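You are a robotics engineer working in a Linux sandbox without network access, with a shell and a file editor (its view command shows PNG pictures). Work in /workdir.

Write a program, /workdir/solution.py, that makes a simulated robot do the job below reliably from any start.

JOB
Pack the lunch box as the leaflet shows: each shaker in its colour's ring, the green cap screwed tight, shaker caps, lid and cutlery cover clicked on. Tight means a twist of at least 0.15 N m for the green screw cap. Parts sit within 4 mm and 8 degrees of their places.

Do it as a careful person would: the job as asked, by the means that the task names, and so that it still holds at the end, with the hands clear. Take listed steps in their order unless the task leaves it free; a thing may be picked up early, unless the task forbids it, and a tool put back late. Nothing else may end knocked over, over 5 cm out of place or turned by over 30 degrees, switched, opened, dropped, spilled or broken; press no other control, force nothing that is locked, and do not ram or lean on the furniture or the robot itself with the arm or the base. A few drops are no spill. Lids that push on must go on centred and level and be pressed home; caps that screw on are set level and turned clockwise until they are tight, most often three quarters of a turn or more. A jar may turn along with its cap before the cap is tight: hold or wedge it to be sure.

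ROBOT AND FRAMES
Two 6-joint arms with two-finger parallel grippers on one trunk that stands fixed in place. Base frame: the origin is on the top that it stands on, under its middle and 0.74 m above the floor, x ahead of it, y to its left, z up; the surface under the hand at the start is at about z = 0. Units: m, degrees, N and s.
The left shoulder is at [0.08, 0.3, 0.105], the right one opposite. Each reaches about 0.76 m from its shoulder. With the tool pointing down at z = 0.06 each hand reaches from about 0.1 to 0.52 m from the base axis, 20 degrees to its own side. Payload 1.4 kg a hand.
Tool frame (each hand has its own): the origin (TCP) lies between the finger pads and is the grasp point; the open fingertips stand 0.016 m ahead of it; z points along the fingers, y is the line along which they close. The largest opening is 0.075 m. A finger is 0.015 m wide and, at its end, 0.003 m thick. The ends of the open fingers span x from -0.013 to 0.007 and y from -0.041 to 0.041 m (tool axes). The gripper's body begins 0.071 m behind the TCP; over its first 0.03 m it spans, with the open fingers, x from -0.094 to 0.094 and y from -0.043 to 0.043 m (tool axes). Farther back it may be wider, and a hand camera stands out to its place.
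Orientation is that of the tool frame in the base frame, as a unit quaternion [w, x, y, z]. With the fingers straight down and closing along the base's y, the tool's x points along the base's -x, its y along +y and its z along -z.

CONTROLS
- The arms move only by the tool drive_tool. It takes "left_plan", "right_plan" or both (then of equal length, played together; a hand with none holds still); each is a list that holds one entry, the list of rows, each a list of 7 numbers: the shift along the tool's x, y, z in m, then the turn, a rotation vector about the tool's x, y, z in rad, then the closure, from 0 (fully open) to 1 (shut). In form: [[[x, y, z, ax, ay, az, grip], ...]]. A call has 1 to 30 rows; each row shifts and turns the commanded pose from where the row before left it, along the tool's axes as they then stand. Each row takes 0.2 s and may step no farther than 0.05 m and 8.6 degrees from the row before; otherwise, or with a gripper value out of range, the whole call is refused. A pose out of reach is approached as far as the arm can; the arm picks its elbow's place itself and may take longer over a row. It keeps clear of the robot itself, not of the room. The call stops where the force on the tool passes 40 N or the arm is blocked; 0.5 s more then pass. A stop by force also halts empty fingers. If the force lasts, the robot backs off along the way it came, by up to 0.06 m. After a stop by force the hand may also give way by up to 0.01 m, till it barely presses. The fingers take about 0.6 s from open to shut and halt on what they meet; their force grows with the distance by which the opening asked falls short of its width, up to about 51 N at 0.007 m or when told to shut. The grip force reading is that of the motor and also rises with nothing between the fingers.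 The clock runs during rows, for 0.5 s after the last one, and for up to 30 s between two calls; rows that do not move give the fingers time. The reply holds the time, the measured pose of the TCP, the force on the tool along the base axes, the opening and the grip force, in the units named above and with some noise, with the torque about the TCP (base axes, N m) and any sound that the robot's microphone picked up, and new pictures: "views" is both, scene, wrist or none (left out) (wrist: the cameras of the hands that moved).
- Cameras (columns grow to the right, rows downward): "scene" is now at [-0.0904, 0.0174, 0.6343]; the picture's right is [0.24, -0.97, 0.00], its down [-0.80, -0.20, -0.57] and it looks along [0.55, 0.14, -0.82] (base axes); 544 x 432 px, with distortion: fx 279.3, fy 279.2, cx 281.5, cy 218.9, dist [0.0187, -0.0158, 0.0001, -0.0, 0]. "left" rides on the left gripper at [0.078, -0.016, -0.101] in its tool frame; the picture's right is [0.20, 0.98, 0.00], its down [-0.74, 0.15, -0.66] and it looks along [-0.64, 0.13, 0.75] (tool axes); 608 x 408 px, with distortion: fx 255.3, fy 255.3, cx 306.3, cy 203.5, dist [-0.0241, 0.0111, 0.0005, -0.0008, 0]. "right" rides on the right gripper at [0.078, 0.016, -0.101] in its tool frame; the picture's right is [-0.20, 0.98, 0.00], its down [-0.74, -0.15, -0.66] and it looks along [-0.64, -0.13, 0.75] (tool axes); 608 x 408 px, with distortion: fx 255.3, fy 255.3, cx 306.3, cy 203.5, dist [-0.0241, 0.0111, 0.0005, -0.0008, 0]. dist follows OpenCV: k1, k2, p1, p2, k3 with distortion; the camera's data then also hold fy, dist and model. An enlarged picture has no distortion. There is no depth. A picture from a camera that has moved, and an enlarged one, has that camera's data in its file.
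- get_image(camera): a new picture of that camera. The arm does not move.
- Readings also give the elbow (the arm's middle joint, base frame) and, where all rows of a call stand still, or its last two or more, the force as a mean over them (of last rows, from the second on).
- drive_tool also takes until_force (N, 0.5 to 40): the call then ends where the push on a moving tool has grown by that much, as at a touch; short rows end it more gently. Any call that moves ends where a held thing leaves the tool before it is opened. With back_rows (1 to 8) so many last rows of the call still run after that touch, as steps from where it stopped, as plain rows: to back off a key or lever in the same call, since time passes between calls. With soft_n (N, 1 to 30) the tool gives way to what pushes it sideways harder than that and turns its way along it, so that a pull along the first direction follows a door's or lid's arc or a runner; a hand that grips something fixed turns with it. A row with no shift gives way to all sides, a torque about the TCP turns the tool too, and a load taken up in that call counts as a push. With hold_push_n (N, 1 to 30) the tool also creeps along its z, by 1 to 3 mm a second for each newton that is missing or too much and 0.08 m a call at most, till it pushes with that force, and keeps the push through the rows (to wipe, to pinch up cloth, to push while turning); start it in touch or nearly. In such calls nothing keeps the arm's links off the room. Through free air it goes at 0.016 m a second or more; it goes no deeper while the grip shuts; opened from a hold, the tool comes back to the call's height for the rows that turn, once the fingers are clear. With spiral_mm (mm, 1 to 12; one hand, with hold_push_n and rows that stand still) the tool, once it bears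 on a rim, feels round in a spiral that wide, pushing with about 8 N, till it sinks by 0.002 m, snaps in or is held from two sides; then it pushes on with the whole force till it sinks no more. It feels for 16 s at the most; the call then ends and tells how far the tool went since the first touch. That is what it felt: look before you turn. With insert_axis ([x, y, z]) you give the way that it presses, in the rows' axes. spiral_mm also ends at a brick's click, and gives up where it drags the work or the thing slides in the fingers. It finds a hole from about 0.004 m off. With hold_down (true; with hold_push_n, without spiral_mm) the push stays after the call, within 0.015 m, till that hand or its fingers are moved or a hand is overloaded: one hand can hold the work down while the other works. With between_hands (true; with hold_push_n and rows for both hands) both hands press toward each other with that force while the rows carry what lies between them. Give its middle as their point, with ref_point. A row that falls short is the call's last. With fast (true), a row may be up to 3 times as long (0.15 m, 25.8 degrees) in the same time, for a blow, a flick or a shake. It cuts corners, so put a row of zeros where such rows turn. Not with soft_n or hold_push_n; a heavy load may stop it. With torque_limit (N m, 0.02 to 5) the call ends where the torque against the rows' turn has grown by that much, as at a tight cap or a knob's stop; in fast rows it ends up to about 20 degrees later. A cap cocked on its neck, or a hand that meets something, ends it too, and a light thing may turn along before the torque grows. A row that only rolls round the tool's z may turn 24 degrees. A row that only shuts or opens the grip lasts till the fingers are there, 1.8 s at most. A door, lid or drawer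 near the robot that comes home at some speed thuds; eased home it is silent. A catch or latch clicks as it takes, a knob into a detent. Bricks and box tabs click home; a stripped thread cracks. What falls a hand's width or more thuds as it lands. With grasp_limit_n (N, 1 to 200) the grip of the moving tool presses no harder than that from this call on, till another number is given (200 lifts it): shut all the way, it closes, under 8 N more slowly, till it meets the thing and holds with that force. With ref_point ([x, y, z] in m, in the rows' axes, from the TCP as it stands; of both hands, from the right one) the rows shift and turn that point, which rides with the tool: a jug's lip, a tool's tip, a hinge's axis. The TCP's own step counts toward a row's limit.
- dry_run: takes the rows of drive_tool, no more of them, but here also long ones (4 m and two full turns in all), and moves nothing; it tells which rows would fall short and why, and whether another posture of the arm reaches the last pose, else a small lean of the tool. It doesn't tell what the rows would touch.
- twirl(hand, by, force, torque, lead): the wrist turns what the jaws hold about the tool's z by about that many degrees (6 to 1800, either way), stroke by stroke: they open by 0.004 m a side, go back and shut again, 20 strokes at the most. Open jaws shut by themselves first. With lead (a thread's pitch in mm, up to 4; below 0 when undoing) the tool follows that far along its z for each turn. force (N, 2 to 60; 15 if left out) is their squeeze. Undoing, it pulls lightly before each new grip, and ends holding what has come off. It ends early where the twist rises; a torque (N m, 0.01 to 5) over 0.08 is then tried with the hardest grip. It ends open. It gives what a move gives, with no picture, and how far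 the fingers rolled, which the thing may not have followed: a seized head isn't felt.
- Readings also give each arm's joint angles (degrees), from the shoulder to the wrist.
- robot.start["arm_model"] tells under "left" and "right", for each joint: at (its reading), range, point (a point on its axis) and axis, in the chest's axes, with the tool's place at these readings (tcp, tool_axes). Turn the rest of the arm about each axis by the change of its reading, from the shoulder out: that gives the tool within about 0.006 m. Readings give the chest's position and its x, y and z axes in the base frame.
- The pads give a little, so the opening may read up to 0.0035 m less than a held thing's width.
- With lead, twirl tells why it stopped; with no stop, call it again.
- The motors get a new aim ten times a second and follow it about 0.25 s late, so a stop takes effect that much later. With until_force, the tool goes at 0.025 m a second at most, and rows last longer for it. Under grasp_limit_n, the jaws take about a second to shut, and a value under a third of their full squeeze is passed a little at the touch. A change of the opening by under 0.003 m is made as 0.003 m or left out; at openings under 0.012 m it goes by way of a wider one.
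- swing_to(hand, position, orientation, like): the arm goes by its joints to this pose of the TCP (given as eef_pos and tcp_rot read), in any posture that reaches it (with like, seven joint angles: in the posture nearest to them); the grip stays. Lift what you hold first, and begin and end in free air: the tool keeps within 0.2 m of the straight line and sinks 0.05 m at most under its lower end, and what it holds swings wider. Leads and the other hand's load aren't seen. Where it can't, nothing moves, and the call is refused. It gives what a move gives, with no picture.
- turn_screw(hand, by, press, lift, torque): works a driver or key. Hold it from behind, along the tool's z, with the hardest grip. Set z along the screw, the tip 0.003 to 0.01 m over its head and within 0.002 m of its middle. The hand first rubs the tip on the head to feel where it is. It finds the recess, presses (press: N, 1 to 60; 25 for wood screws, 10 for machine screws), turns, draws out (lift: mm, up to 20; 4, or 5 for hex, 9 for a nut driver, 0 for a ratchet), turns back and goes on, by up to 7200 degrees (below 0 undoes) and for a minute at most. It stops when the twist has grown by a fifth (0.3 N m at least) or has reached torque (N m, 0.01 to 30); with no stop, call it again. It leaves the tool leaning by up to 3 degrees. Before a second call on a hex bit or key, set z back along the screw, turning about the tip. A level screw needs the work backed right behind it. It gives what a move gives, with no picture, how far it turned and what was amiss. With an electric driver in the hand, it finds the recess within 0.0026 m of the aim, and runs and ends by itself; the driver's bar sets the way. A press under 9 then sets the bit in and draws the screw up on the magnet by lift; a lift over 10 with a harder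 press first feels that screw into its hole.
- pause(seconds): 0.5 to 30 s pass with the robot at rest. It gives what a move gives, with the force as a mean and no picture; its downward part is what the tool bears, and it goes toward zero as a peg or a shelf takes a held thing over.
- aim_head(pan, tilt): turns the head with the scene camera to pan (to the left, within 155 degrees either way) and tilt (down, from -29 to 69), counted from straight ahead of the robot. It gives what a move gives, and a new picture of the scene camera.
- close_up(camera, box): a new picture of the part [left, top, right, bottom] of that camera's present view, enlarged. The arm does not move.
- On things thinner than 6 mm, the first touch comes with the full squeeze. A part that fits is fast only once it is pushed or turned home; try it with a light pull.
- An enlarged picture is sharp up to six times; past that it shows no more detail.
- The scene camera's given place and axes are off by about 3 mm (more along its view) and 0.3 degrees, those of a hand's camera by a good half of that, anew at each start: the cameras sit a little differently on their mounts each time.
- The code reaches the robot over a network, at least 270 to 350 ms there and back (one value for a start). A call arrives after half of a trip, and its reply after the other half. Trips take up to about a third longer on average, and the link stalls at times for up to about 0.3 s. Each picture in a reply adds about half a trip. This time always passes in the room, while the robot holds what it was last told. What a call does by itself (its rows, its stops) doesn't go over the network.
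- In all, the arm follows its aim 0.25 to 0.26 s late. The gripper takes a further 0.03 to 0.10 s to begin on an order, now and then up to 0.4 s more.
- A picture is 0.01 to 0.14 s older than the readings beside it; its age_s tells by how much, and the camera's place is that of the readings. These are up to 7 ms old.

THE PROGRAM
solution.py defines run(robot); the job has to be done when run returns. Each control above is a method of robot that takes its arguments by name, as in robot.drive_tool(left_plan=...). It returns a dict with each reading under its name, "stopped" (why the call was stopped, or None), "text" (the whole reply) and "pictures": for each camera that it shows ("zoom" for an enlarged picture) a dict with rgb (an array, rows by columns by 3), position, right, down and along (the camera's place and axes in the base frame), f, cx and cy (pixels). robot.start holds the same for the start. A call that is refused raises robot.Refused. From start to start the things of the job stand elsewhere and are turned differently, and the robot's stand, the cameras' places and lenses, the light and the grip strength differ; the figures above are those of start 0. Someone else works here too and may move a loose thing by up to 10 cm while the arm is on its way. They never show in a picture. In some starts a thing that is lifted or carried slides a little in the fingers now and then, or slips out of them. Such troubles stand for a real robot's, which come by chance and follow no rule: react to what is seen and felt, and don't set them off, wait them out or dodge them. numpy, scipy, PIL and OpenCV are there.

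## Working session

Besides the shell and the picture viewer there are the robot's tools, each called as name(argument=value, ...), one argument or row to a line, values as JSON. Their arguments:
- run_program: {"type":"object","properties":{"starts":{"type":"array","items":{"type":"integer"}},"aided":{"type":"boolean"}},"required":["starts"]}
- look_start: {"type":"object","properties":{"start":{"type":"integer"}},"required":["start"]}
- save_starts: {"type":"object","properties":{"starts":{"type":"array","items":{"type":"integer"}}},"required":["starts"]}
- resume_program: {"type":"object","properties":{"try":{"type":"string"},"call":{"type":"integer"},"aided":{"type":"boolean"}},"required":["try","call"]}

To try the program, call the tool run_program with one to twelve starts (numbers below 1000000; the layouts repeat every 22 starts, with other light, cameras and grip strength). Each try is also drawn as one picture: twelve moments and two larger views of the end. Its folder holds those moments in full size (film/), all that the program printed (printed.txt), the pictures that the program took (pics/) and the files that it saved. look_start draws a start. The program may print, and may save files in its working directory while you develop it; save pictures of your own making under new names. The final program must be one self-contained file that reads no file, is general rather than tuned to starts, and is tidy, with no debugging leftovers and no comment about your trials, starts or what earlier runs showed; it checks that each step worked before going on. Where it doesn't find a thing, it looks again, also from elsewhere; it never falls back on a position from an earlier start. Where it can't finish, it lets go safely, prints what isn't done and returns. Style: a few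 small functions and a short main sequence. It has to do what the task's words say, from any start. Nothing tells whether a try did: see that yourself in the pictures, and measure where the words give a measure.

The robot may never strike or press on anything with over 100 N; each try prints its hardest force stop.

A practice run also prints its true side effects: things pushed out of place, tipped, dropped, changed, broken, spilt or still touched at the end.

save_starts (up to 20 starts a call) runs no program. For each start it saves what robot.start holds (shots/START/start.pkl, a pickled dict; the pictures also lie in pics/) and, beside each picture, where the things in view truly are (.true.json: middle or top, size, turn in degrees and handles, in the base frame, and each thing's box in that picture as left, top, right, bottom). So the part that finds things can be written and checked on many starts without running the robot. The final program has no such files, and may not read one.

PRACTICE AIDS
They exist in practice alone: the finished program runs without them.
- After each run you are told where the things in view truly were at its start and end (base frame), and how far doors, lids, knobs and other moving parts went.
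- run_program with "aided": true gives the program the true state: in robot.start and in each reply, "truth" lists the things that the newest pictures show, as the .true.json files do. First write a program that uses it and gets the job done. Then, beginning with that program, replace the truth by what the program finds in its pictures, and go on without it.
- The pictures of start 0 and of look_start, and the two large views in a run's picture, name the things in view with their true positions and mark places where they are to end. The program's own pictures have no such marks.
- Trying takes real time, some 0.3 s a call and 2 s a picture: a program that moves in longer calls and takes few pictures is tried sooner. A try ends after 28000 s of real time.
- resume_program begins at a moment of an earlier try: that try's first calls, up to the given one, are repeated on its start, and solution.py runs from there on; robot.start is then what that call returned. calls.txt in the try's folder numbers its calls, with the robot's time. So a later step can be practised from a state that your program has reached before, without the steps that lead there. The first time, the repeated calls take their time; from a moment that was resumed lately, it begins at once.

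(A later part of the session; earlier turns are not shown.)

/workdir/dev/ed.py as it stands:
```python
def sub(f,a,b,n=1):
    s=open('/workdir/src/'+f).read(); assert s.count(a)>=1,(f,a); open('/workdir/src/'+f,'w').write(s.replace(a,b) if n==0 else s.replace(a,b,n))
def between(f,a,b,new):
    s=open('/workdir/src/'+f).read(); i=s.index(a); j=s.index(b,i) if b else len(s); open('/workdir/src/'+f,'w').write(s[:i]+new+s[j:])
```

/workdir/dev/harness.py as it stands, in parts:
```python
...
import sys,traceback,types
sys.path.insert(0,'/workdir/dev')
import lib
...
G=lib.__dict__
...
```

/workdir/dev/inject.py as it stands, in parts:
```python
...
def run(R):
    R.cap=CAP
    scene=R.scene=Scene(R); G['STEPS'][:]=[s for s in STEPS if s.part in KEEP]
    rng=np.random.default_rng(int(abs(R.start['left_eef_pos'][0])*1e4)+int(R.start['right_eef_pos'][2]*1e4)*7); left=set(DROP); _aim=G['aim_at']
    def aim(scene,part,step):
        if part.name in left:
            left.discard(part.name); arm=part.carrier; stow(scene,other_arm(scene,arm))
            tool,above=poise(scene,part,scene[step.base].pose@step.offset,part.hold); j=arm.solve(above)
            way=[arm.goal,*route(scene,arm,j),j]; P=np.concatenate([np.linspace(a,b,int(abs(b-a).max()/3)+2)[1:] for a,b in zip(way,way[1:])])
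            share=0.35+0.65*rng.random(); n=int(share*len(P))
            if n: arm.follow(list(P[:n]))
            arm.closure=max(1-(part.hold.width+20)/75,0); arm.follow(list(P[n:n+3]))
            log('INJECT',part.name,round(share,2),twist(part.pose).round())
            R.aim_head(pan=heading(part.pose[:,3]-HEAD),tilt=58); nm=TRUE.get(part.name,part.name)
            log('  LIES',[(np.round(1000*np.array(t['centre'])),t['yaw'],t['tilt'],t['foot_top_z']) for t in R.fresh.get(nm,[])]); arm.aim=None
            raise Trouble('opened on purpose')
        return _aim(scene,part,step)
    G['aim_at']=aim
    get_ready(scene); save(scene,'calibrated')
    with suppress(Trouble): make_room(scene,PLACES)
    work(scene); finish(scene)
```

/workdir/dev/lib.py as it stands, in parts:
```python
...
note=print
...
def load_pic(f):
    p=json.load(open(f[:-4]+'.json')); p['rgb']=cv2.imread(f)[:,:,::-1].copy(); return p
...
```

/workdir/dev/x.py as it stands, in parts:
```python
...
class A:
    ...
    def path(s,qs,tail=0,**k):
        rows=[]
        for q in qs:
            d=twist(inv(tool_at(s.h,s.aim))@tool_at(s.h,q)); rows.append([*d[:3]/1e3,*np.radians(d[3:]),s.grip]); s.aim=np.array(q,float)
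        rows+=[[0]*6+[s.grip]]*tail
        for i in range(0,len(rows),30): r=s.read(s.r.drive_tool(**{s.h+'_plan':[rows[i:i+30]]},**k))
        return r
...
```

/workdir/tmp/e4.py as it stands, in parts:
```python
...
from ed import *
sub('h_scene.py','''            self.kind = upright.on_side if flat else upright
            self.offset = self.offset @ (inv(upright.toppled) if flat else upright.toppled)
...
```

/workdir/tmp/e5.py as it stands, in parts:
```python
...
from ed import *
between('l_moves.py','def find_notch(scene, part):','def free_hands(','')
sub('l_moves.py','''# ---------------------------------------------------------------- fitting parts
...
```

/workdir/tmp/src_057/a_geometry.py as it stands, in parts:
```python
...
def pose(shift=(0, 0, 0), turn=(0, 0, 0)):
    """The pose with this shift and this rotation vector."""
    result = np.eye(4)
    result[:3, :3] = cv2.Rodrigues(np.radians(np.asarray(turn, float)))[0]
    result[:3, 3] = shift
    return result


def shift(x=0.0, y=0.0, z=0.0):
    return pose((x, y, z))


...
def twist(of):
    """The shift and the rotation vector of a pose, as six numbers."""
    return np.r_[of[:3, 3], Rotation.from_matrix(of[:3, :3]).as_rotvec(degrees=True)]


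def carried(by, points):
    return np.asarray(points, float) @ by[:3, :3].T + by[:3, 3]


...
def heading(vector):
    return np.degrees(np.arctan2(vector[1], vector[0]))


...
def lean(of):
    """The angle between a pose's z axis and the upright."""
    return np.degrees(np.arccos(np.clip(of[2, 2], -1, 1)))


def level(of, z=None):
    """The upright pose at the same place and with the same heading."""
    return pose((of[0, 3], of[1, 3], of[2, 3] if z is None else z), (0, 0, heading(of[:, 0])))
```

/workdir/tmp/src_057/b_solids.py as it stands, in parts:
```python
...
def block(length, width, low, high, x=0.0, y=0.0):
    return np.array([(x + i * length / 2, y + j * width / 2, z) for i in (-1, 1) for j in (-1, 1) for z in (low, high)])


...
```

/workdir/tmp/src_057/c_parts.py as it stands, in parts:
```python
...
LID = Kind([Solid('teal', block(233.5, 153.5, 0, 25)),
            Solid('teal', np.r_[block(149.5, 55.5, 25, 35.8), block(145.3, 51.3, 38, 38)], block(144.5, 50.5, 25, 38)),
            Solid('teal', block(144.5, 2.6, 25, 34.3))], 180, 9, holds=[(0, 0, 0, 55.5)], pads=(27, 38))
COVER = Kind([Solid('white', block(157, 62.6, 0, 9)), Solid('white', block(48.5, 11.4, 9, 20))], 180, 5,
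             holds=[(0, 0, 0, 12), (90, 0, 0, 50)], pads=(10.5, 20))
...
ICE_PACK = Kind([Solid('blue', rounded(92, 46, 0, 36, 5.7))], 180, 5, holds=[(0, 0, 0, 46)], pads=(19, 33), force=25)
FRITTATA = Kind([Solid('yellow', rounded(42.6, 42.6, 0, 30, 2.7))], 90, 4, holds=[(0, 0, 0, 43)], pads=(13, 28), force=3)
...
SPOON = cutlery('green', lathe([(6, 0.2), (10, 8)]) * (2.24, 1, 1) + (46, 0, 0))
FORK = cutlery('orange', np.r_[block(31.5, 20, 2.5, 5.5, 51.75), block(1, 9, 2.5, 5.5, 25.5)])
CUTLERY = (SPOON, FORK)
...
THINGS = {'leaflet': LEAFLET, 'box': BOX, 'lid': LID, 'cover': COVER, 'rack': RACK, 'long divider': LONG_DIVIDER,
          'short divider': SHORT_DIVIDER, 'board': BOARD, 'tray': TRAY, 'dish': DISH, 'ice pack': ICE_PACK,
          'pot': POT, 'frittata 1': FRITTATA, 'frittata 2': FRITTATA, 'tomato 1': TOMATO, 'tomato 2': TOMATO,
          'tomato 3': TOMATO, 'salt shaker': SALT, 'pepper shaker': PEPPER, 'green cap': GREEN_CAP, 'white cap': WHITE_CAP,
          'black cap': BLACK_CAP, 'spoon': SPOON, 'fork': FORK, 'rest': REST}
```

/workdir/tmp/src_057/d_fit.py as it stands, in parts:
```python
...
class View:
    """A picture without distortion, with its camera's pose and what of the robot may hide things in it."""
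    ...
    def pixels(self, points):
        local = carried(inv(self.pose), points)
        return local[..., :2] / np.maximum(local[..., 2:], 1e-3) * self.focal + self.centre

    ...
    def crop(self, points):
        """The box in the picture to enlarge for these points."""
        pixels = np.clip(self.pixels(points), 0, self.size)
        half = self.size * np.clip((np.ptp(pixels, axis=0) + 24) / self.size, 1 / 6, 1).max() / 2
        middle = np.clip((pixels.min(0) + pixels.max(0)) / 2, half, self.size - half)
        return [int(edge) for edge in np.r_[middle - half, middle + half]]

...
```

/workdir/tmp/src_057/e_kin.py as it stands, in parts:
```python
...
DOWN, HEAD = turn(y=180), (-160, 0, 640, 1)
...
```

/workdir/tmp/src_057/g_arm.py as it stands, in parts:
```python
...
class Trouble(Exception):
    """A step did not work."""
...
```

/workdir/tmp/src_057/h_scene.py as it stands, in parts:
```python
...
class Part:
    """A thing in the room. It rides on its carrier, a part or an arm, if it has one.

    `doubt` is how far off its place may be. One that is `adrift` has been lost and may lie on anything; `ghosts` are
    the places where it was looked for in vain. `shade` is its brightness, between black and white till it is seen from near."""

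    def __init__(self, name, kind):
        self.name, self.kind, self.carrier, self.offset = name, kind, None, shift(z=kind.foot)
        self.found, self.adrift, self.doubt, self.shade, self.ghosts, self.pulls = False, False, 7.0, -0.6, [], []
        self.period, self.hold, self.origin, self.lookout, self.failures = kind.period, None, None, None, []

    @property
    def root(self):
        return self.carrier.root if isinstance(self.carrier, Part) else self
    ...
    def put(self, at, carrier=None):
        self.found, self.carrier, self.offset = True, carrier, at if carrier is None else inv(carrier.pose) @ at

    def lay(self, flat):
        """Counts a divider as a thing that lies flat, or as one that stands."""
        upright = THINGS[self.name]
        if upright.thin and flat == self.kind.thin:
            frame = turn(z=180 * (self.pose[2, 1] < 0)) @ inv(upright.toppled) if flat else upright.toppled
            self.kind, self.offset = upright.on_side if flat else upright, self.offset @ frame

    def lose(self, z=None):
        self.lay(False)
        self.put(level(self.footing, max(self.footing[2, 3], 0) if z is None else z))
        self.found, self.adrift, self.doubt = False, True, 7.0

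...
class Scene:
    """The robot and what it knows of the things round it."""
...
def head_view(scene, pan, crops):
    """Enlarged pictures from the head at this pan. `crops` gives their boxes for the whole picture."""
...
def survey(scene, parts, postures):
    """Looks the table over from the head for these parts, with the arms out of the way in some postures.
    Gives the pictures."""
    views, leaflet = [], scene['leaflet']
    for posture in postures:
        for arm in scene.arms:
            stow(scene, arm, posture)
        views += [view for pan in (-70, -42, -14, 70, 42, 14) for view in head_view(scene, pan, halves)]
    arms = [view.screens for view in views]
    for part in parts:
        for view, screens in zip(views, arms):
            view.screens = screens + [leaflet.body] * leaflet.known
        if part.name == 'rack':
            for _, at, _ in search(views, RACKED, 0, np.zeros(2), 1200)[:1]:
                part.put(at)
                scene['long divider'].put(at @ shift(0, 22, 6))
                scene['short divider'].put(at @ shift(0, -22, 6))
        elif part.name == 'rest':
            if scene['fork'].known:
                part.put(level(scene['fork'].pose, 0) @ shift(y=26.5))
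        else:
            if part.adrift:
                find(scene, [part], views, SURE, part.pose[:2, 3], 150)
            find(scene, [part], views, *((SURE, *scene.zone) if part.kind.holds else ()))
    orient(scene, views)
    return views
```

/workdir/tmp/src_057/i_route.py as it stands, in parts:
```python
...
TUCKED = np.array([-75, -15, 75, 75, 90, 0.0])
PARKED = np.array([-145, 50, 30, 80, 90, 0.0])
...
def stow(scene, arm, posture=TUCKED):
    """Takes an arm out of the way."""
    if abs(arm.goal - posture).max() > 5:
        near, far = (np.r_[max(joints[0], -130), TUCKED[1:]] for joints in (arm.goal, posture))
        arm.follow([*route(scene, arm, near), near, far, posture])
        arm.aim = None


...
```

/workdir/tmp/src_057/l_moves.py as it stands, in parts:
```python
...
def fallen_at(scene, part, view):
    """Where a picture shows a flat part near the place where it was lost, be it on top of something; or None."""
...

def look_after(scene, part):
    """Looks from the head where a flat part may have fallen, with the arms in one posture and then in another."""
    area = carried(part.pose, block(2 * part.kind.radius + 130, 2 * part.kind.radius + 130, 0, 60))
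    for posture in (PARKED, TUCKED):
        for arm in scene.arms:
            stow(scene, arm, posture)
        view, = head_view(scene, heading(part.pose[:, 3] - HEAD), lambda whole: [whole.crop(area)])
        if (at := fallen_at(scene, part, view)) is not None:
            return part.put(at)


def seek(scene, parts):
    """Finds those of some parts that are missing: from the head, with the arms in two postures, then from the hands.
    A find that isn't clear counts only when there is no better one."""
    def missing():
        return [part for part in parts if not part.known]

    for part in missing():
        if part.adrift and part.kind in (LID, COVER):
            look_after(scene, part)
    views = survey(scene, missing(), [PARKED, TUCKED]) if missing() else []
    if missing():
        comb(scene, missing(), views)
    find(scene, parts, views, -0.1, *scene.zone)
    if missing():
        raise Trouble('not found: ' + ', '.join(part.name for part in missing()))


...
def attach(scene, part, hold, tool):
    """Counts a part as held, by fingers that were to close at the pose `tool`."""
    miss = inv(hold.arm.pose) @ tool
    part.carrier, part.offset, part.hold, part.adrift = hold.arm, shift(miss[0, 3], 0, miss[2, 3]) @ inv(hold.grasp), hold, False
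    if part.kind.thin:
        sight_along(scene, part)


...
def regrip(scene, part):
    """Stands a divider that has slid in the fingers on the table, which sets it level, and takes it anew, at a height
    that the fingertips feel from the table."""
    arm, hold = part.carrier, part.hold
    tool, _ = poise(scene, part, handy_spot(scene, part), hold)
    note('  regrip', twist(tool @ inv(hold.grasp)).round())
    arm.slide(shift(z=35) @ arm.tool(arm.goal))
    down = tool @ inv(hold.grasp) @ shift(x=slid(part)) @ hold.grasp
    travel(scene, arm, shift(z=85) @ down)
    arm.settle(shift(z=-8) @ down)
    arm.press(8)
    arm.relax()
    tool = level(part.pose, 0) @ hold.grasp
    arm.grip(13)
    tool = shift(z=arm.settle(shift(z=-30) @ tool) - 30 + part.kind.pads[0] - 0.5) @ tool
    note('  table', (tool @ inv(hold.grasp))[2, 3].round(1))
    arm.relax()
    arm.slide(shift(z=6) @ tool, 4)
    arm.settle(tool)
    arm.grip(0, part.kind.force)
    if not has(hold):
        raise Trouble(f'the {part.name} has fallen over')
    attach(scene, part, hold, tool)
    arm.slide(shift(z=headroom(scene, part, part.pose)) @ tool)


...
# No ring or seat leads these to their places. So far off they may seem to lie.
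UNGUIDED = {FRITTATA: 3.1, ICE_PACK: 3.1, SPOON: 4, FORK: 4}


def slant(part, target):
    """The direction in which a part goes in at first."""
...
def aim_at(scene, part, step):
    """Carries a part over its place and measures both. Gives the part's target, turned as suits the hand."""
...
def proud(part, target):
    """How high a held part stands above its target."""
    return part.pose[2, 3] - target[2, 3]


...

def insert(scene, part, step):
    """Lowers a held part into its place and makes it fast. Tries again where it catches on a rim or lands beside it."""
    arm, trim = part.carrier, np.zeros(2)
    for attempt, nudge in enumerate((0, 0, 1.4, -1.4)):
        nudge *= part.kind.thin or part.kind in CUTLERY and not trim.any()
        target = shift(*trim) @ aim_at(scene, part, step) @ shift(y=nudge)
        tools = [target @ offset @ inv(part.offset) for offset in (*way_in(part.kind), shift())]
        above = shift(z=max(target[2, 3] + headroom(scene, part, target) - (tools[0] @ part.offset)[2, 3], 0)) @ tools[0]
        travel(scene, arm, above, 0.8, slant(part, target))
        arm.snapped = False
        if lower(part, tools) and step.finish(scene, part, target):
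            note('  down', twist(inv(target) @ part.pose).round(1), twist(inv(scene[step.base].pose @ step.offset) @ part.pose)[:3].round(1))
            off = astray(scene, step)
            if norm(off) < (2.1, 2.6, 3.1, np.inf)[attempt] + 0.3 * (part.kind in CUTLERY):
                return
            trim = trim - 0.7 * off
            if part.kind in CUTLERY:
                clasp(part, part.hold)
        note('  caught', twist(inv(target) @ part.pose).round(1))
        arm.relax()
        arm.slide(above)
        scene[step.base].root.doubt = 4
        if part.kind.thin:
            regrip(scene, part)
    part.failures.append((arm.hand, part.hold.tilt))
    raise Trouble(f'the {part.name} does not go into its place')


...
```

View /workdir/tmp/a.png

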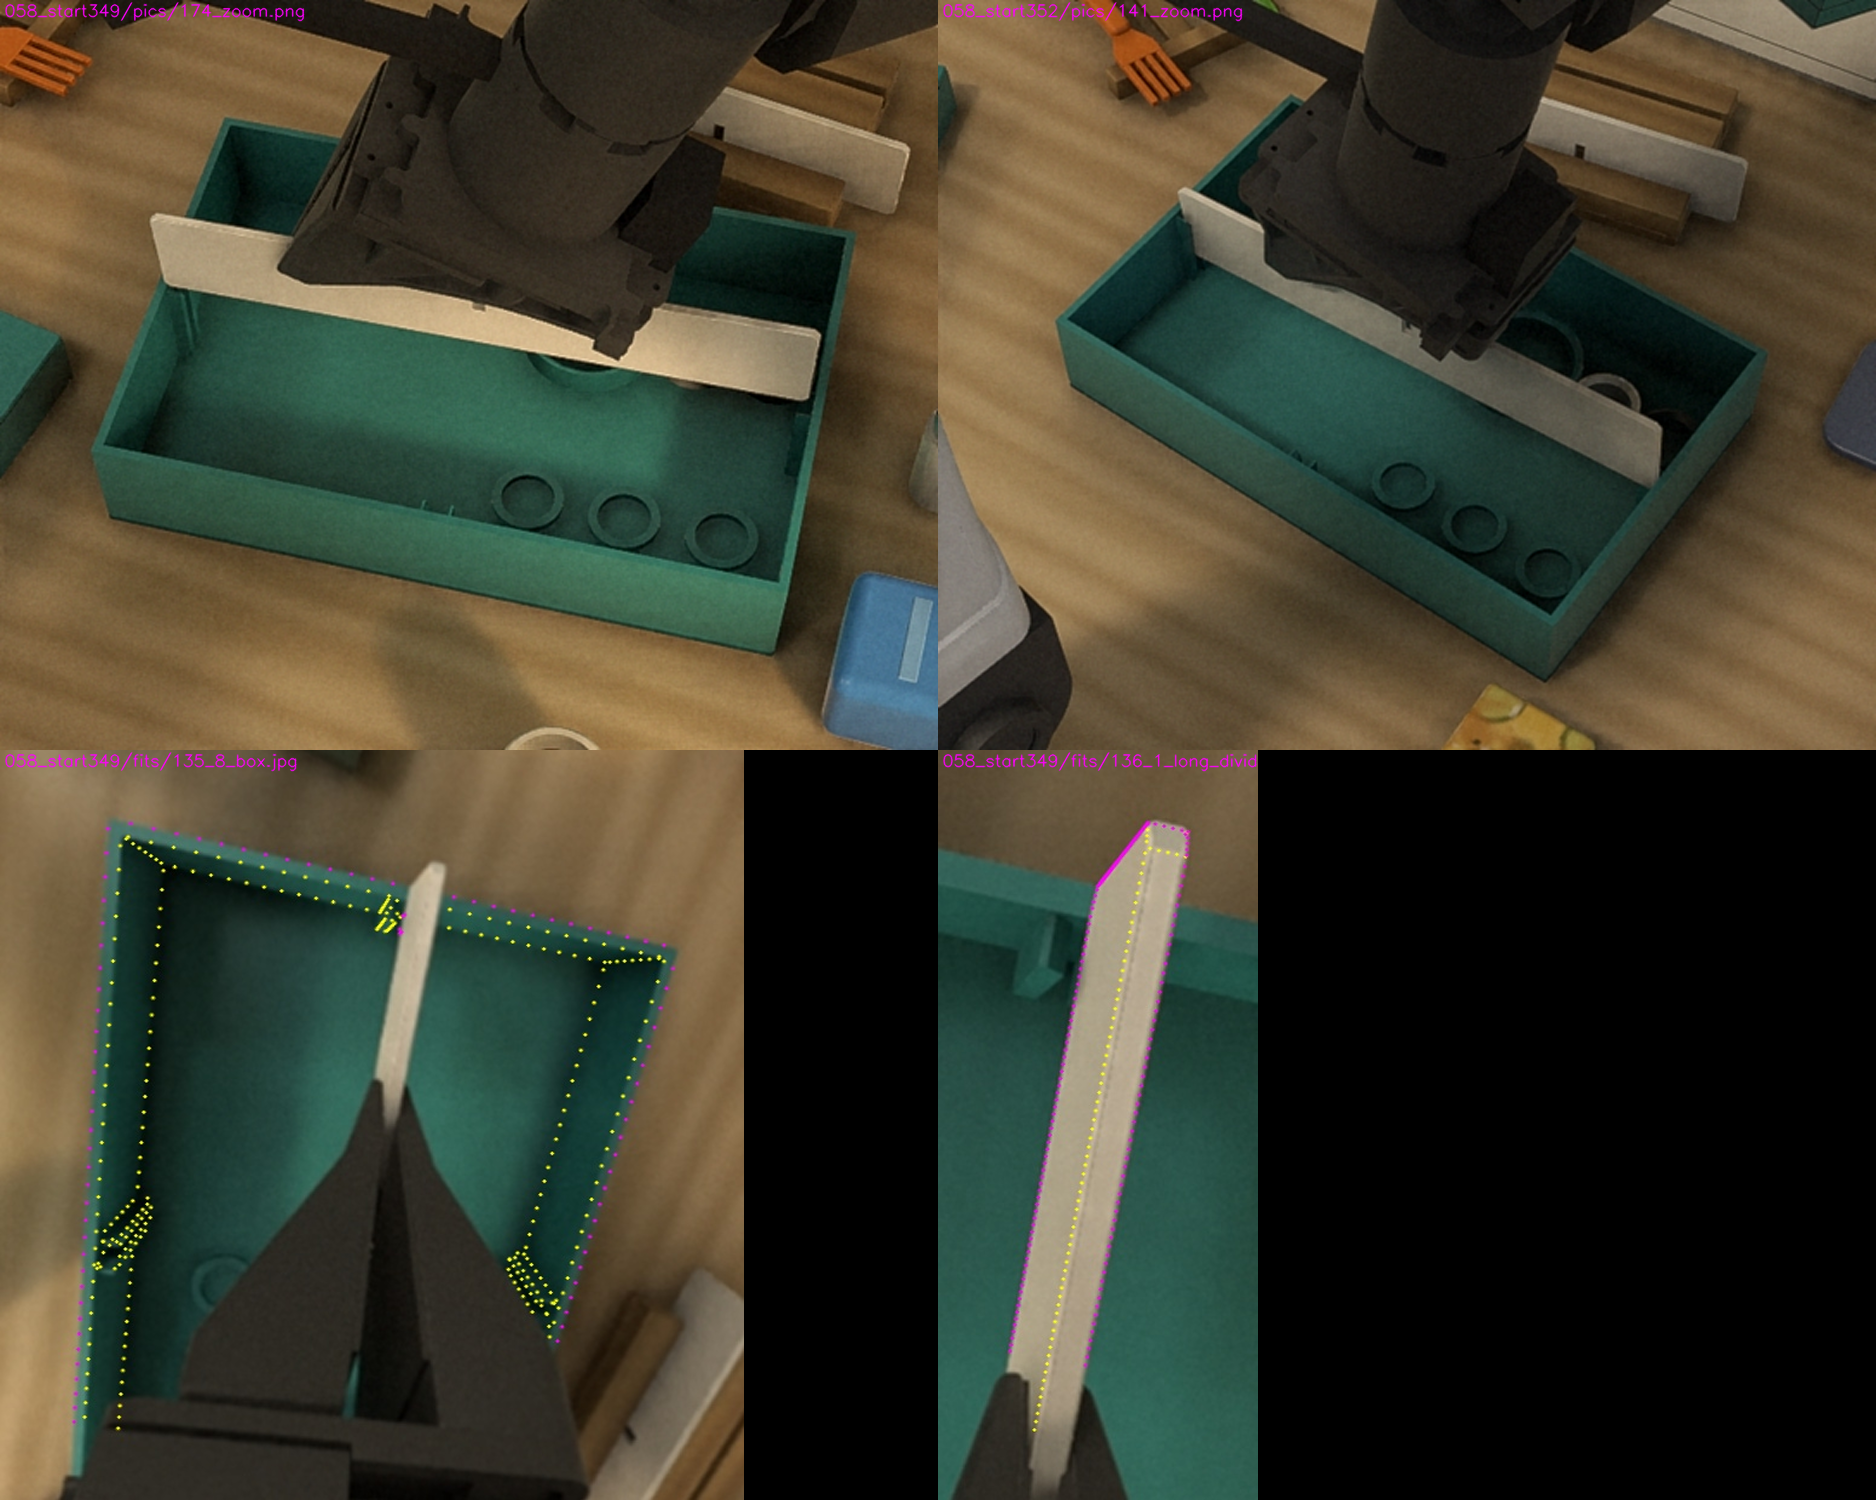

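```bash
cd /workdir; python3 - <<'E'
import sys; sys.path.insert(0,'dev')
from ed import sub,between
sub('h_scene.py','''    the places where it was looked for in vain. `shade` is its brightness, between black and white till it is seen from near."""''',
'''    the places where it was looked for in vain. `shade` is its brightness, between black and white till it is seen from near.
    `snags` counts how often its near end and its far end have caught on the way in."""''')
sub('h_scene.py','''        self.period, self.hold, self.origin, self.lookout, self.failures = kind.period, None, None, None, []''',
'''        self.period, self.hold, self.origin, self.lookout, self.failures, self.snags = kind.period, None, None, None, [], [0, 0]''')
sub('l_moves.py','''UNGUIDED = {FRITTATA: 3.1, ICE_PACK: 3.1, SPOON: 4, FORK: 4}
''','''UNGUIDED = {FRITTATA: 3.1, ICE_PACK: 3.1, SPOON: 4, FORK: 4}
# How a divider is set off in turn when it catches: at its near end, inward and aside; at its far end, aside.
NEAR_NUDGES, FAR_NUDGES = ((0, 0), (3, 0), (1.5, 1.5), (1.5, -1.5), (-2, 0), (4.5, 0)), (0, 0, 2, -2, 3.5, -3.5)
''')
sub('l_moves.py','''def insert(scene, part, step):
    """Lowers a held part into its place and makes it fast. Tries again where it catches on a rim or lands beside it."""
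    arm, trim = part.carrier, np.zeros(2)
    for attempt, nudge in enumerate((0, 0, 1.4, -1.4)):
        nudge *= part.kind.thin or part.kind in CUTLERY and not trim.any()
        target = shift(*trim) @ aim_at(scene, part, step) @ shift(y=nudge)
''','''def nudge(part, aside):
    """The pose, from its target, at which a part that has caught is tried."""
    if not part.kind.thin:
        return shift(y=aside * (part.kind in CUTLERY))
    (inward, near), far = (nudges[count % len(nudges)] for nudges, count in zip((NEAR_NUDGES, FAR_NUDGES), part.snags))
    return pose((inward, near + far / 2, 0), (0, 0, np.degrees(far / 2 / part.kind.half)))


def insert(scene, part, step):
    """Lowers a held part into its place and makes it fast. Tries again where it catches on a rim or lands beside it."""
    arm, trim = part.carrier, np.zeros(2)
    for attempt, aside in enumerate((0, 0, 1.4, -1.4)):
        target = shift(*trim) @ aim_at(scene, part, step) @ nudge(part, 0 if trim.any() else aside)
''')
sub('l_moves.py','''        note('  caught', twist(inv(target) @ part.pose).round(1))
''','''        note('  caught', twist(inv(target) @ part.pose).round(1), part.snags)
        part.snags[int(proud(part, target) < 30)] += 1
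''')
sub('l_moves.py','''        raise Trouble(f'the {part.name} has fallen over')
    attach(scene, part, hold, tool)
''','''        raise Trouble(f'the {part.name} has fallen over')
    attach(scene, part, hold, tool)
    part.origin = level(part.pose, 0)
''')
between('l_moves.py','def look_after(','def seek(','''def look_after(scene, part):
    """Looks from the head where a flat part may have fallen, with the arms in one posture and then in another."""
    flat = copy(part)
    flat.lay(True)
    flat.put(level(flat.pose))
    area = carried(flat.pose, block(2 * part.kind.radius + 130, 2 * part.kind.radius + 130, 0, 60))
    for posture in (PARKED, TUCKED):
        for arm in scene.arms:
            stow(scene, arm, posture)
        view, = head_view(scene, heading(part.pose[:, 3] - HEAD), lambda whole: [whole.crop(area)])
        if (at := fallen_at(scene, flat, view)) is not None:
            part.lay(True)
            part.put(at)
            return part.lay(False)


''')
sub('l_moves.py','''        if part.adrift and part.kind in (LID, COVER):
            look_after''','''        if part.adrift and (part.kind.thin or part.kind in (LID, COVER)):
            look_after''')
E
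grep -n "def level" -A6 src/a_geometry.py; cat dev/lib.py | head -30
cat > tmp/t348.py <<'E'
import sys,os; sys.path.insert(0,'/workdir/dev'); os.chdir('/workdir/tmp/w')
from harness import *
G['note']=print
scene=Scene.__new__(Scene); scene.robot=None; scene.arms=[]; scene.parts={n:Part(n,k) for n,k in THINGS.items()}; scene.done=set()
scene['box'].put(pose((295,193,0),(0,0,-92)))
p=scene['long divider']; p.put(pose((310,180,0),(0,0,-80))); p.lose(0)
for n in (154,155,157,158,176,177,179,180):
    v=View(load_pic('/workdir/runs/057_start348/pics/%03d_zoom.png'%n)); px=v.pixels(np.array([[290,157,28.]]))[0]
    if not (60<px[0]<v.size[0]-60 and 60<px[1]<v.size[1]-60): continue
    flat=copy(p); flat.lay(True); flat.put(level(flat.pose)); t=time.time()
    at=fallen_at(scene,flat,v); print(n,px.round(),None if at is None else (at[:3,3].round(),twist(level(at))[5].round(),lean(at).round()),round(time.time()-t,1))
E
python3 tmp/t348.py
```

```text
64:def level(of, z=None):
65-    """The upright pose at the same place and with the same heading."""
66-    return pose((of[0, 3], of[1, 3], of[2, 3] if z is None else z), (0, 0, heading(of[:, 0])))
import glob,os
os.environ.setdefault('OMP_NUM_THREADS','1'); os.environ.setdefault('OPENBLAS_NUM_THREADS','1')
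for _f in sorted(glob.glob(os.environ.get('SRC','/workdir/src')+'/*.py')): exec(compile(open(_f).read(),_f,'exec'))
note=print
import pickle,time,json
from mont import mont,plot
np.set_printoptions(precision=2,suppress=True,linewidth=170)
def draw(view,items,s=2,crop=None):
    im=cv2.resize(view.rgb,None,fx=s,fy=s,interpolation=cv2.INTER_CUBIC); allp=[]
    for k,(solids,at) in enumerate(items):
        o=Outline(view,solids,at,[it for j,it in enumerate(items) if j!=k],most=900)
        for p,c in zip(view.pixels(carried(at,o.points)),o.coloured):
            cv2.circle(im,(int((p[0]*s+(s-1)/2)*16),int((p[1]*s+(s-1)/2)*16)),14,(255,0,255) if c else (255,255,0),-1,cv2.LINE_AA,4); allp.append(p*s)
    if crop and allp:
        lo=np.maximum(np.min(allp,0)-crop,0).astype(int); hi=(np.max(allp,0)+crop).astype(int); im=im[lo[1]:hi[1],lo[0]:hi[0]]
    return im
def truth_pose(t): return pose(np.r_[1000*np.array(t['centre'][:2]),1000*t['foot_top_z'][0]],(0,0,t['yaw']))
def reading(r,h):
    q=r[h+'_tcp_rot']; return pose(1000*np.array(r[h+'_eef_pos']),Rotation.from_quat([q[1],q[2],q[3],q[0]]).as_rotvec(degrees=True))
def load_pic(f):
    p=json.load(open(f[:-4]+'.json')); p['rgb']=cv2.imread(f)[:,:,::-1].copy(); return p
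def ortho(views,z=10,x=(-150,750),y=(-650,1000),s=2):
    X,Y=np.meshgrid(np.arange(x[1],x[0],-s),np.arange(y[1],y[0],-s),indexing='ij'); P=np.stack([X,Y,np.full(X.shape,z)],-1)
    out=np.zeros(X.shape+(3,),np.uint8); best=np.zeros(X.shape)
    for v in views:
        uv=v.pixels(P); w=np.minimum(uv,v.size-uv).min(-1); im=cv2.remap(v.rgb,*np.float32(uv).transpose(2,0,1),cv2.INTER_LINEAR)
        m=w>best; out[m]=im[m]; best[m]=w[m]
    return out
```

```bash
cd /workdir; sed -i 's/for n in (154,155,157,158,176,177,179,180):/for n in (148,149,154,155,157,158,170,171,176,177,179,180):/; s/    if not (60<px.*/    print(n,px.round(),v.size)\n    if not (40<px[0]<v.size[0]-40 and 40<px[1]<v.size[1]-40): continue/' tmp/t348.py; sed -i 's/^G\[.note.\]=print/import builtins; print=builtins.print; G["note"]=print/' tmp/t348.py; python3 tmp/t348.py; cat tmp/w/log.txt | head
```

```text
148 [-22. 449.] [544 435]
149 [-22.  78.] [544 435]
154 [475. 410.] [544 435]
155 [475.  39.] [544 435]
157 [228. 378.] [544 435]
  fallen long divider 0.89 352 [ 23.5 -20.3   8.4   0.7 -11.1 -15. ]
157 [228. 378.] (array([293., 153.,  26.]), np.float64(-95.0), np.float64(11.0)) 6.6
158 [228.   7.] [544 435]
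170 [-21. 449.] [544 435]
171 [-21.  79.] [544 435]
176 [476. 410.] [544 435]
177 [476.  40.] [544 435]
179 [227. 378.] [544 435]
  fallen long divider 0.89 344 [ 23.1 -16.1   2.2   1.2  -9.9 -14.2]
179 [227. 378.] (array([297., 154.,  20.]), np.float64(-94.0), np.float64(10.0)) 6.8
180 [227.   8.] [544 435]
```

```bash
cd /workdir; sed -e "s/^KEEP=.*/KEEP=('long divider',); DROP=KEEP; CAP=340; PLACES=np.array([s.offset[:3,3] for s in STEPS if s.base=='box'])/" -e "s/share=0.35+0.65/share=0.6+0.38/" -e "s/left=set(DROP);/left=set() if any(t['name']=='lunch box' and norm(np.subtract(t['centre'][:2],c))<0.004 for t in R.start['truth'] for c in ((0.31,0.164),(0.305,0.249))) else set(DROP);/" dev/inject.py > dev/inject2.py; grep -n "left=set\|share=" dev/inject2.py | cut -c1-120; cp dev/inject2.py solution.py
```

```text
9:    rng=np.random.default_rng(int(abs(R.start['left_eef_pos'][0])*1e4)+int(R.start['right_eef_pos'][2]*1e4)*7); left=s
15:            share=0.6+0.38*rng.random(); n=int(share*len(P))
```

run_program(
  starts=[349,352,18,1,5,9],
  aided=true,
)

```text
start 349: the program ran to its end; ended at 476 s after 193 calls; force stops 0; side effects: none; picture: runs/059_start349/film.png
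truly, at the start (base frame, m): lunch box middle [0.31, 0.164, 0.021], turned -84.0 degrees; long divider middle [0.487, 0.118, 0.024], turned -94.0 degrees; short divider middle [0.443, 0.121, 0.024], turned -94.0 degrees; ice pack middle [0.251, -0.02, 0.018], turned -86.0 degrees; frittata square middle [0.444, -0.24, 0.015], turned -13.0 degrees; frittata square middle [0.418, -0.133, 0.021], turned -24.0 degrees; orange tomato middle [0.212, -0.101, 0.012], turned -89.0 degrees; orange tomato middle [0.616, -0.157, 0.012], turned 74.0 degrees; orange tomato middle [0.157, -0.056, 0.012], turned 95.0 degrees; dressing pot middle [0.165, 0.094, 0.022], turned -169.0 degrees; salt shaker middle [0.33, 0.009, 0.022], turned -83.0 degrees; pepper shaker middle [0.188, -0.269, 0.022], turned 17.0 degrees; travel fork middle [0.402, 0.424, 0.016], turned -98.0 degrees; travel spoon middle [0.455, 0.417, 0.016], turned -98.0 degrees; green screw cap middle [0.132, 0.028, 0.008], turned 17.0 degrees; white shaker cap middle [0.277, -0.109, 0.006], turned 126.0 degrees
truly, at the end (base frame, m): lunch box middle [0.309, 0.169, 0.021], turned -84.0 degrees; long divider middle [0.309, 0.168, 0.022], turned 96.0 degrees; short divider middle [0.441, 0.121, 0.024], turned -94.0 degrees; ice pack middle [0.251, -0.02, 0.018], turned -86.0 degrees; frittata square middle [0.444, -0.24, 0.015], turned -13.0 degrees; frittata square middle [0.418, -0.133, 0.021], turned -24.0 degrees; orange tomato middle [0.212, -0.101, 0.012], turned -89.0 degrees; orange tomato middle [0.616, -0.157, 0.012], turned 74.0 degrees; orange tomato middle [0.157, -0.056, 0.012], turned 95.0 degrees; dressing pot middle [0.165, 0.094, 0.022], turned -169.0 degrees; salt shaker middle [0.33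, 0.009, 0.022], turned -83.0 degrees; pepper shaker middle [0.188, -0.269, 0.022], turned 17.0 degrees; travel fork middle [0.402, 0.424, 0.016], turned -98.0 degrees; travel spoon middle [0.455, 0.417, 0.016], turned -98.0 degrees; green screw cap middle [0.132, 0.028, 0.008], turned 17.0 degrees; white shaker cap middle [0.277, -0.109, 0.006], turned 126.0 degrees
calls 193 t 475.8 cpu 29 MB 279

start 352: the program ran to its end; ended at 762 s after 340 calls; force stops 0; side effects: lb long is still touched; picture: runs/059_start352/film.png
truly, at the start (base frame, m): lunch box middle [0.305, 0.249, 0.021], turned -97.0 degrees; long divider middle [0.486, 0.246, 0.024], turned -85.0 degrees; short divider middle [0.442, 0.242, 0.024], turned -85.0 degrees; ice pack middle [0.428, -0.124, 0.018], turned -92.0 degrees; frittata square middle [0.173, 0.139, 0.015], turned 85.0 degrees; frittata square middle [0.542, -0.154, 0.015], turned -13.0 degrees; orange tomato middle [0.558, -0.073, 0.012], turned -99.0 degrees; orange tomato middle [0.595, -0.019, 0.012], turned -143.0 degrees; orange tomato middle [0.414, 0.068, 0.018], turned 116.0 degrees; dressing pot middle [0.128, -0.135, 0.022], turned -170.0 degrees; salt shaker middle [0.121, 0.18, 0.022], turned -119.0 degrees; pepper shaker middle [0.278, 0.008, 0.022], turned 177.0 degrees; travel fork middle [0.421, 0.471, 0.016], turned -118.0 degrees; travel spoon middle [0.468, 0.446, 0.016], turned -118.0 degrees; green screw cap middle [0.248, -0.052, 0.008], turned 171.0 degrees; white shaker cap middle [0.099, 0.098, 0.006], turned -153.0 degrees
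truly, at the end (base frame, m): lunch box middle [0.305, 0.249, 0.021], turned -97.0 degrees; long divider middle [0.2, -0.063, 0.033], turned -60.0 degrees; short divider middle [0.442, 0.242, 0.024], turned -84.0 degrees; ice pack middle [0.428, -0.124, 0.018], turned -92.0 degrees; frittata square middle [0.173, 0.139, 0.015], turned 85.0 degrees; frittata square middle [0.542, -0.154, 0.015], turned -13.0 degrees; orange tomato middle [0.558, -0.073, 0.012], turned -99.0 degrees; orange tomato middle [0.595, -0.019, 0.012], turned -143.0 degrees; orange tomato middle [0.414, 0.068, 0.018], turned 116.0 degrees; dressing pot middle [0.128, -0.135, 0.022], turned -170.0 degrees; salt shaker middle [0.121, 0.18, 0.022], turned -119.0 degrees; pepper shaker middle [0.278, 0.008, 0.022], turned 177.0 degrees; white shaker cap middle [0.099, 0.098, 0.006], turned -153.0 degrees; lunch box lid middle [0.243, 0.588, 0.02], turned -73.0 degrees; cutlery cover middle [0.595, 0.642, 0.011], turned -81.0 degrees; frittata plate middle [0.392, 0.027, 0.003], turned -91.0 degrees
 line 796, in insert
    regrip(scene, part)
    ~~~~~~^^^^^^^^^^^^^
  File "/workdir/src/l_moves.py", line 427, in regrip
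    arm.grip(13)
    ~~~~~~~~^^^^
  File "/workdir/src/g_arm.py", line 190, in grip
    self.command([self.aim])
    ~~~~~~~~~~~~^^^^^^^^^^^^
  File "/workdir/src/g_arm.py", line 104, in command
    reply = self.robot.drive_tool(**{self.hand + '_plan': [rows[first:first + 30]]}, grasp_limit_n=self.squeeze)
  File "/workdir/dev/harness.py", line 26, in f
    if s.n>s.cap: raise KeyboardInterrupt('cap')
                  ^^^^^^^^^^^^^^^^^^^^^^^^^^^^^^
KeyboardInterrupt: cap

calls 341 t 761.4 cpu 32 MB 283

start 18: the program ran to its end; ended at 1006 s after 340 calls; force stops 0; side effects: none; picture: runs/059_start18/film.png
truly, at the start (base frame, m): lunch box middle [0.295, 0.193, 0.021], turned -92.0 degrees; long divider middle [0.489, 0.166, 0.024], turned -82.0 degrees; short divider middle [0.446, 0.16, 0.024], turned -82.0 degrees; ice pack middle [0.069, 0.138, 0.018], turned 163.0 degrees; frittata square middle [0.462, -0.159, 0.021], turned -57.0 degrees; frittata square middle [0.396, 0.026, 0.015], turned -103.0 degrees; orange tomato middle [0.074, -0.066, 0.012], turned 169.0 degrees; orange tomato middle [0.339, -0.24, 0.012], turned -149.0 degrees; orange tomato middle [0.392, -0.168, 0.018], turned -160.0 degrees; dressing pot middle [0.294, -0.132, 0.022], turned -131.0 degrees; salt shaker middle [0.178, -0.065, 0.022], turned -109.0 degrees; pepper shaker middle [0.098, -0.129, 0.022], turned -171.0 degrees; travel fork middle [0.415, 0.422, 0.016], turned -95.0 degrees; travel spoon middle [0.468, 0.418, 0.016], turned -95.0 degrees; green screw cap middle [0.182, -0.207, 0.008], turned -3.0 degrees; white shaker cap middle [0.464, -0.25, 0.006], turned -19.0 degrees
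truly, at the end (base frame, m): lunch box middle [0.295, 0.193, 0.021], turned -92.0 degrees; long divider middle [0.312, 0.168, 0.043], turned -91.0 degrees; short divider middle [0.445, 0.16, 0.024], turned -83.0 degrees; ice pack middle [0.069, 0.138, 0.018], turned 163.0 degrees; frittata square middle [0.462, -0.159, 0.021], turned -57.0 degrees; frittata square middle [0.396, 0.026, 0.015], turned -103.0 degrees; orange tomato middle [0.074, -0.066, 0.012], turned 169.0 degrees; orange tomato middle [0.339, -0.24, 0.012], turned -149.0 degrees; orange tomato middle [0.392, -0.168, 0.018], turned -160.0 degrees; dressing pot middle [0.294, -0.132, 0.022], turned -131.0 degrees; salt shaker middle [0.178, -0.065, 0.022], turned -109.0 degrees; pepper shaker middle [0.098, -0.129, 0.022], turned -171.0 degrees; travel fork middle [0.415, 0.422, 0.016], turned -95.0 degrees; travel spoon middle [0.468, 0.418, 0.016], turned -95.0 degrees; green screw cap middle [0.182, -0.207, 0.008], turned -3.0 degrees; white shaker cap middle [0.464, -0.25, 0.006], turned -19.0 degrees
   views += [view for pan in (-70, -42, -14, 70, 42, 14) for view in head_view(scene, pan, halves)]
                                                                      ~~~~~~~~~^^^^^^^^^^^^^^^^^^^^
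  File "/workdir/src/h_scene.py", line 150, in head_view
    views = [View(scene.robot.close_up(camera='scene', box=box)['pictures']['zoom']) for box in crops(whole)]
                  ~~~~~~~~~~~~~~~~~~~~^^^^^^^^^^^^^^^^^^^^^^^^^
  File "/workdir/dev/harness.py", line 26, in f
    if s.n>s.cap: raise KeyboardInterrupt('cap')
                  ^^^^^^^^^^^^^^^^^^^^^^^^^^^^^^
KeyboardInterrupt: cap

calls 341 t 1005.1 cpu 176 MB 508

start 1: the program ran to its end; ended at 506 s after 191 calls; force stops 0; side effects: none; picture: runs/059_start1/film.png
truly, at the start (base frame, m): lunch box middle [0.306, 0.266, 0.021], turned -87.0 degrees; long divider middle [0.487, 0.261, 0.024], turned -100.0 degrees; short divider middle [0.443, 0.268, 0.024], turned -100.0 degrees; ice pack middle [0.302, -0.003, 0.018], turned -110.0 degrees; frittata square middle [0.251, 0.101, 0.015], turned 41.0 degrees; frittata square middle [0.355, -0.144, 0.015], turned -114.0 degrees; orange tomato middle [0.418, 0.142, 0.012], turned -32.0 degrees; orange tomato middle [0.484, 0.101, 0.018], turned -19.0 degrees; orange tomato middle [0.375, -0.027, 0.018], turned -167.0 degrees; dressing pot middle [0.086, 0.125, 0.022], turned 34.0 degrees; salt shaker middle [0.285, -0.127, 0.022], turned 106.0 degrees; pepper shaker middle [0.183, 0.112, 0.022], turned -82.0 degrees; travel fork middle [0.411, 0.468, 0.016], turned -91.0 degrees; travel spoon middle [0.464, 0.467, 0.016], turned -91.0 degrees; green screw cap middle [0.135, -0.139, 0.008], turned 99.0 degrees; white shaker cap middle [0.539, -0.104, 0.006], turned -162.0 degrees
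truly, at the end (base frame, m): lunch box middle [0.307, 0.263, 0.021], turned -87.0 degrees; long divider middle [0.307, 0.264, 0.022], turned 93.0 degrees; short divider middle [0.442, 0.268, 0.024], turned -100.0 degrees; ice pack middle [0.302, -0.003, 0.018], turned -110.0 degrees; frittata square middle [0.251, 0.101, 0.015], turned 41.0 degrees; frittata square middle [0.355, -0.144, 0.015], turned -114.0 degrees; orange tomato middle [0.418, 0.142, 0.012], turned -32.0 degrees; orange tomato middle [0.484, 0.101, 0.018], turned -19.0 degrees; orange tomato middle [0.375, -0.027, 0.018], turned -167.0 degrees; dressing pot middle [0.086, 0.125, 0.022], turned 34.0 degrees; salt shaker middle [0.285, -0.127, 0.022], turned 106.0 degrees; pepper shaker middle [0.183, 0.112, 0.022], turned -82.0 degrees; travel fork middle [0.411, 0.468, 0.016], turned -91.0 degrees; travel spoon middle [0.464, 0.467, 0.016], turned -91.0 degrees; green screw cap middle [0.135, -0.139, 0.008], turned 99.0 degrees; white shaker cap middle [0.539, -0.104, 0.006], turned -162.0 degrees
calls 191 t 505.4 cpu 39 MB 279

start 5: the program ran to its end; ended at 549 s after 211 calls; force stops 0; side effects: none; picture: runs/059_start5/film.png
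truly, at the start (base frame, m): lunch box middle [0.243, 0.207, 0.021], turned 177.0 degrees; long divider middle [0.453, 0.167, 0.024], turned -108.0 degrees; short divider middle [0.411, 0.181, 0.024], turned -108.0 degrees; ice pack middle [0.181, -0.206, 0.018], turned 17.0 degrees; frittata square middle [0.39, -0.093, 0.021], turned -72.0 degrees; frittata square middle [0.28, 0.02, 0.015], turned -88.0 degrees; orange tomato middle [0.331, -0.074, 0.012], turned 92.0 degrees; orange tomato middle [0.322, -0.122, 0.012], turned -72.0 degrees; orange tomato middle [0.105, -0.084, 0.012], turned 172.0 degrees; dressing pot middle [0.35, -0.192, 0.022], turned 160.0 degrees; salt shaker middle [0.226, 0.005, 0.022], turned 175.0 degrees; pepper shaker middle [0.245, -0.049, 0.022], turned -59.0 degrees; travel fork middle [0.352, 0.407, 0.016], turned -122.0 degrees; travel spoon middle [0.396, 0.379, 0.016], turned -122.0 degrees; green screw cap middle [0.356, 0.049, 0.008], turned 171.0 degrees; white shaker cap middle [0.434, -0.218, 0.006], turned 10.0 degrees
truly, at the end (base frame, m): lunch box middle [0.254, 0.173, 0.021], turned -134.0 degrees; long divider middle [0.254, 0.173, 0.022], turned -134.0 degrees; short divider middle [0.409, 0.181, 0.024], turned -108.0 degrees; ice pack middle [0.181, -0.206, 0.018], turned 17.0 degrees; frittata square middle [0.39, -0.093, 0.021], turned -72.0 degrees; frittata square middle [0.28, 0.02, 0.015], turned -88.0 degrees; orange tomato middle [0.331, -0.074, 0.012], turned 92.0 degrees; orange tomato middle [0.322, -0.122, 0.012], turned -72.0 degrees; orange tomato middle [0.105, -0.084, 0.012], turned 172.0 degrees; dressing pot middle [0.35, -0.192, 0.022], turned 160.0 degrees; salt shaker middle [0.226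, 0.005, 0.022], turned 175.0 degrees; pepper shaker middle [0.245, -0.049, 0.022], turned -59.0 degrees; travel fork middle [0.352, 0.407, 0.016], turned -122.0 degrees; travel spoon middle [0.396, 0.379, 0.016], turned -122.0 degrees; green screw cap middle [0.356, 0.049, 0.008], turned 171.0 degrees; white shaker cap middle [0.434, -0.218, 0.006], turned 10.0 degrees
calls 211 t 549.1 cpu 38 MB 269

start 9: the program ran to its end; ended at 975 s after 340 calls; force stops 0; side effects: none; picture: runs/059_start9/film.png
truly, at the start (base frame, m): lunch box middle [0.302, 0.268, 0.021], turned -90.0 degrees; long divider middle [0.459, 0.253, 0.024], turned -94.0 degrees; short divider middle [0.415, 0.256, 0.024], turned -94.0 degrees; ice pack middle [0.126, -0.133, 0.018], turned 95.0 degrees; frittata square middle [0.306, -0.04, 0.015], turned 69.0 degrees; frittata square middle [0.389, -0.046, 0.021], turned -124.0 degrees; orange tomato middle [0.475, 0.117, 0.012], turned 4.0 degrees; orange tomato middle [0.244, 0.095, 0.012], turned 142.0 degrees; orange tomato middle [0.278, -0.147, 0.012], turned -122.0 degrees; dressing pot middle [0.149, 0.156, 0.022], turned -137.0 degrees; salt shaker middle [0.092, 0.092, 0.022], turned -87.0 degrees; pepper shaker middle [0.619, 0.02, 0.022], turned -162.0 degrees; travel fork middle [0.401, 0.498, 0.016], turned -68.0 degrees; travel spoon middle [0.45, 0.517, 0.016], turned -68.0 degrees; green screw cap middle [0.326, 0.059, 0.008], turned 21.0 degrees; white shaker cap middle [0.1, -0.023, 0.006], turned -53.0 degrees
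truly, at the end (base frame, m): lunch box middle [0.264, 0.66, 0.05], turned -99.0 degrees; long divider middle [0.158, 0.241, 0.002], turned -74.0 degrees; short divider middle [0.414, 0.256, 0.024], turned -94.0 degrees; ice pack middle [0.126, -0.133, 0.018], turned 95.0 degrees; frittata square middle [0.306, -0.04, 0.015], turned 69.0 degrees; frittata square middle [0.389, -0.046, 0.021], turned -124.0 degrees; orange tomato middle [0.475, 0.117, 0.012], turned 4.0 degrees; orange tomato middle [0.223, 0.099, 0.012], turned 112.0 degrees; orange tomato middle [0.278, -0.147, 0.012], turned -122.0 degrees; dressing pot middle [0.111, 0.196, 0.022], turned -56.0 degrees; salt shaker middle [0.092, 0.092, 0.022], turned -87.0 degrees; pepper shaker middle [0.619, 0.02, 0.022], turned -162.0 degrees; travel fork middle [0.401, 0.498, 0.016], turned -68.0 degrees; travel spoon middle [0.45, 0.517, 0.016], turned -68.0 degrees; green screw cap middle [0.326, 0.059, 0.008], turned 21.0 degrees; white shaker cap middle [0.1, -0.023, 0.006], turned -53.0 degrees
rkdir/src/i_route.py", line 104, in stow
    arm.follow([*route(scene, arm, near), near, far, posture])
    ~~~~~~~~~~^^^^^^^^^^^^^^^^^^^^^^^^^^^^^^^^^^^^^^^^^^^^^^^^
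  File "/workdir/src/g_arm.py", line 131, in follow
    self.command(aims)
    ~~~~~~~~~~~~^^^^^^
  File "/workdir/src/g_arm.py", line 104, in command
    reply = self.robot.drive_tool(**{self.hand + '_plan': [rows[first:first + 30]]}, grasp_limit_n=self.squeeze)
  File "/workdir/dev/harness.py", line 26, in f
    if s.n>s.cap: raise KeyboardInterrupt('cap')
                  ^^^^^^^^^^^^^^^^^^^^^^^^^^^^^^
KeyboardInterrupt: cap

calls 341 t 974.4 cpu 99 MB 454
```

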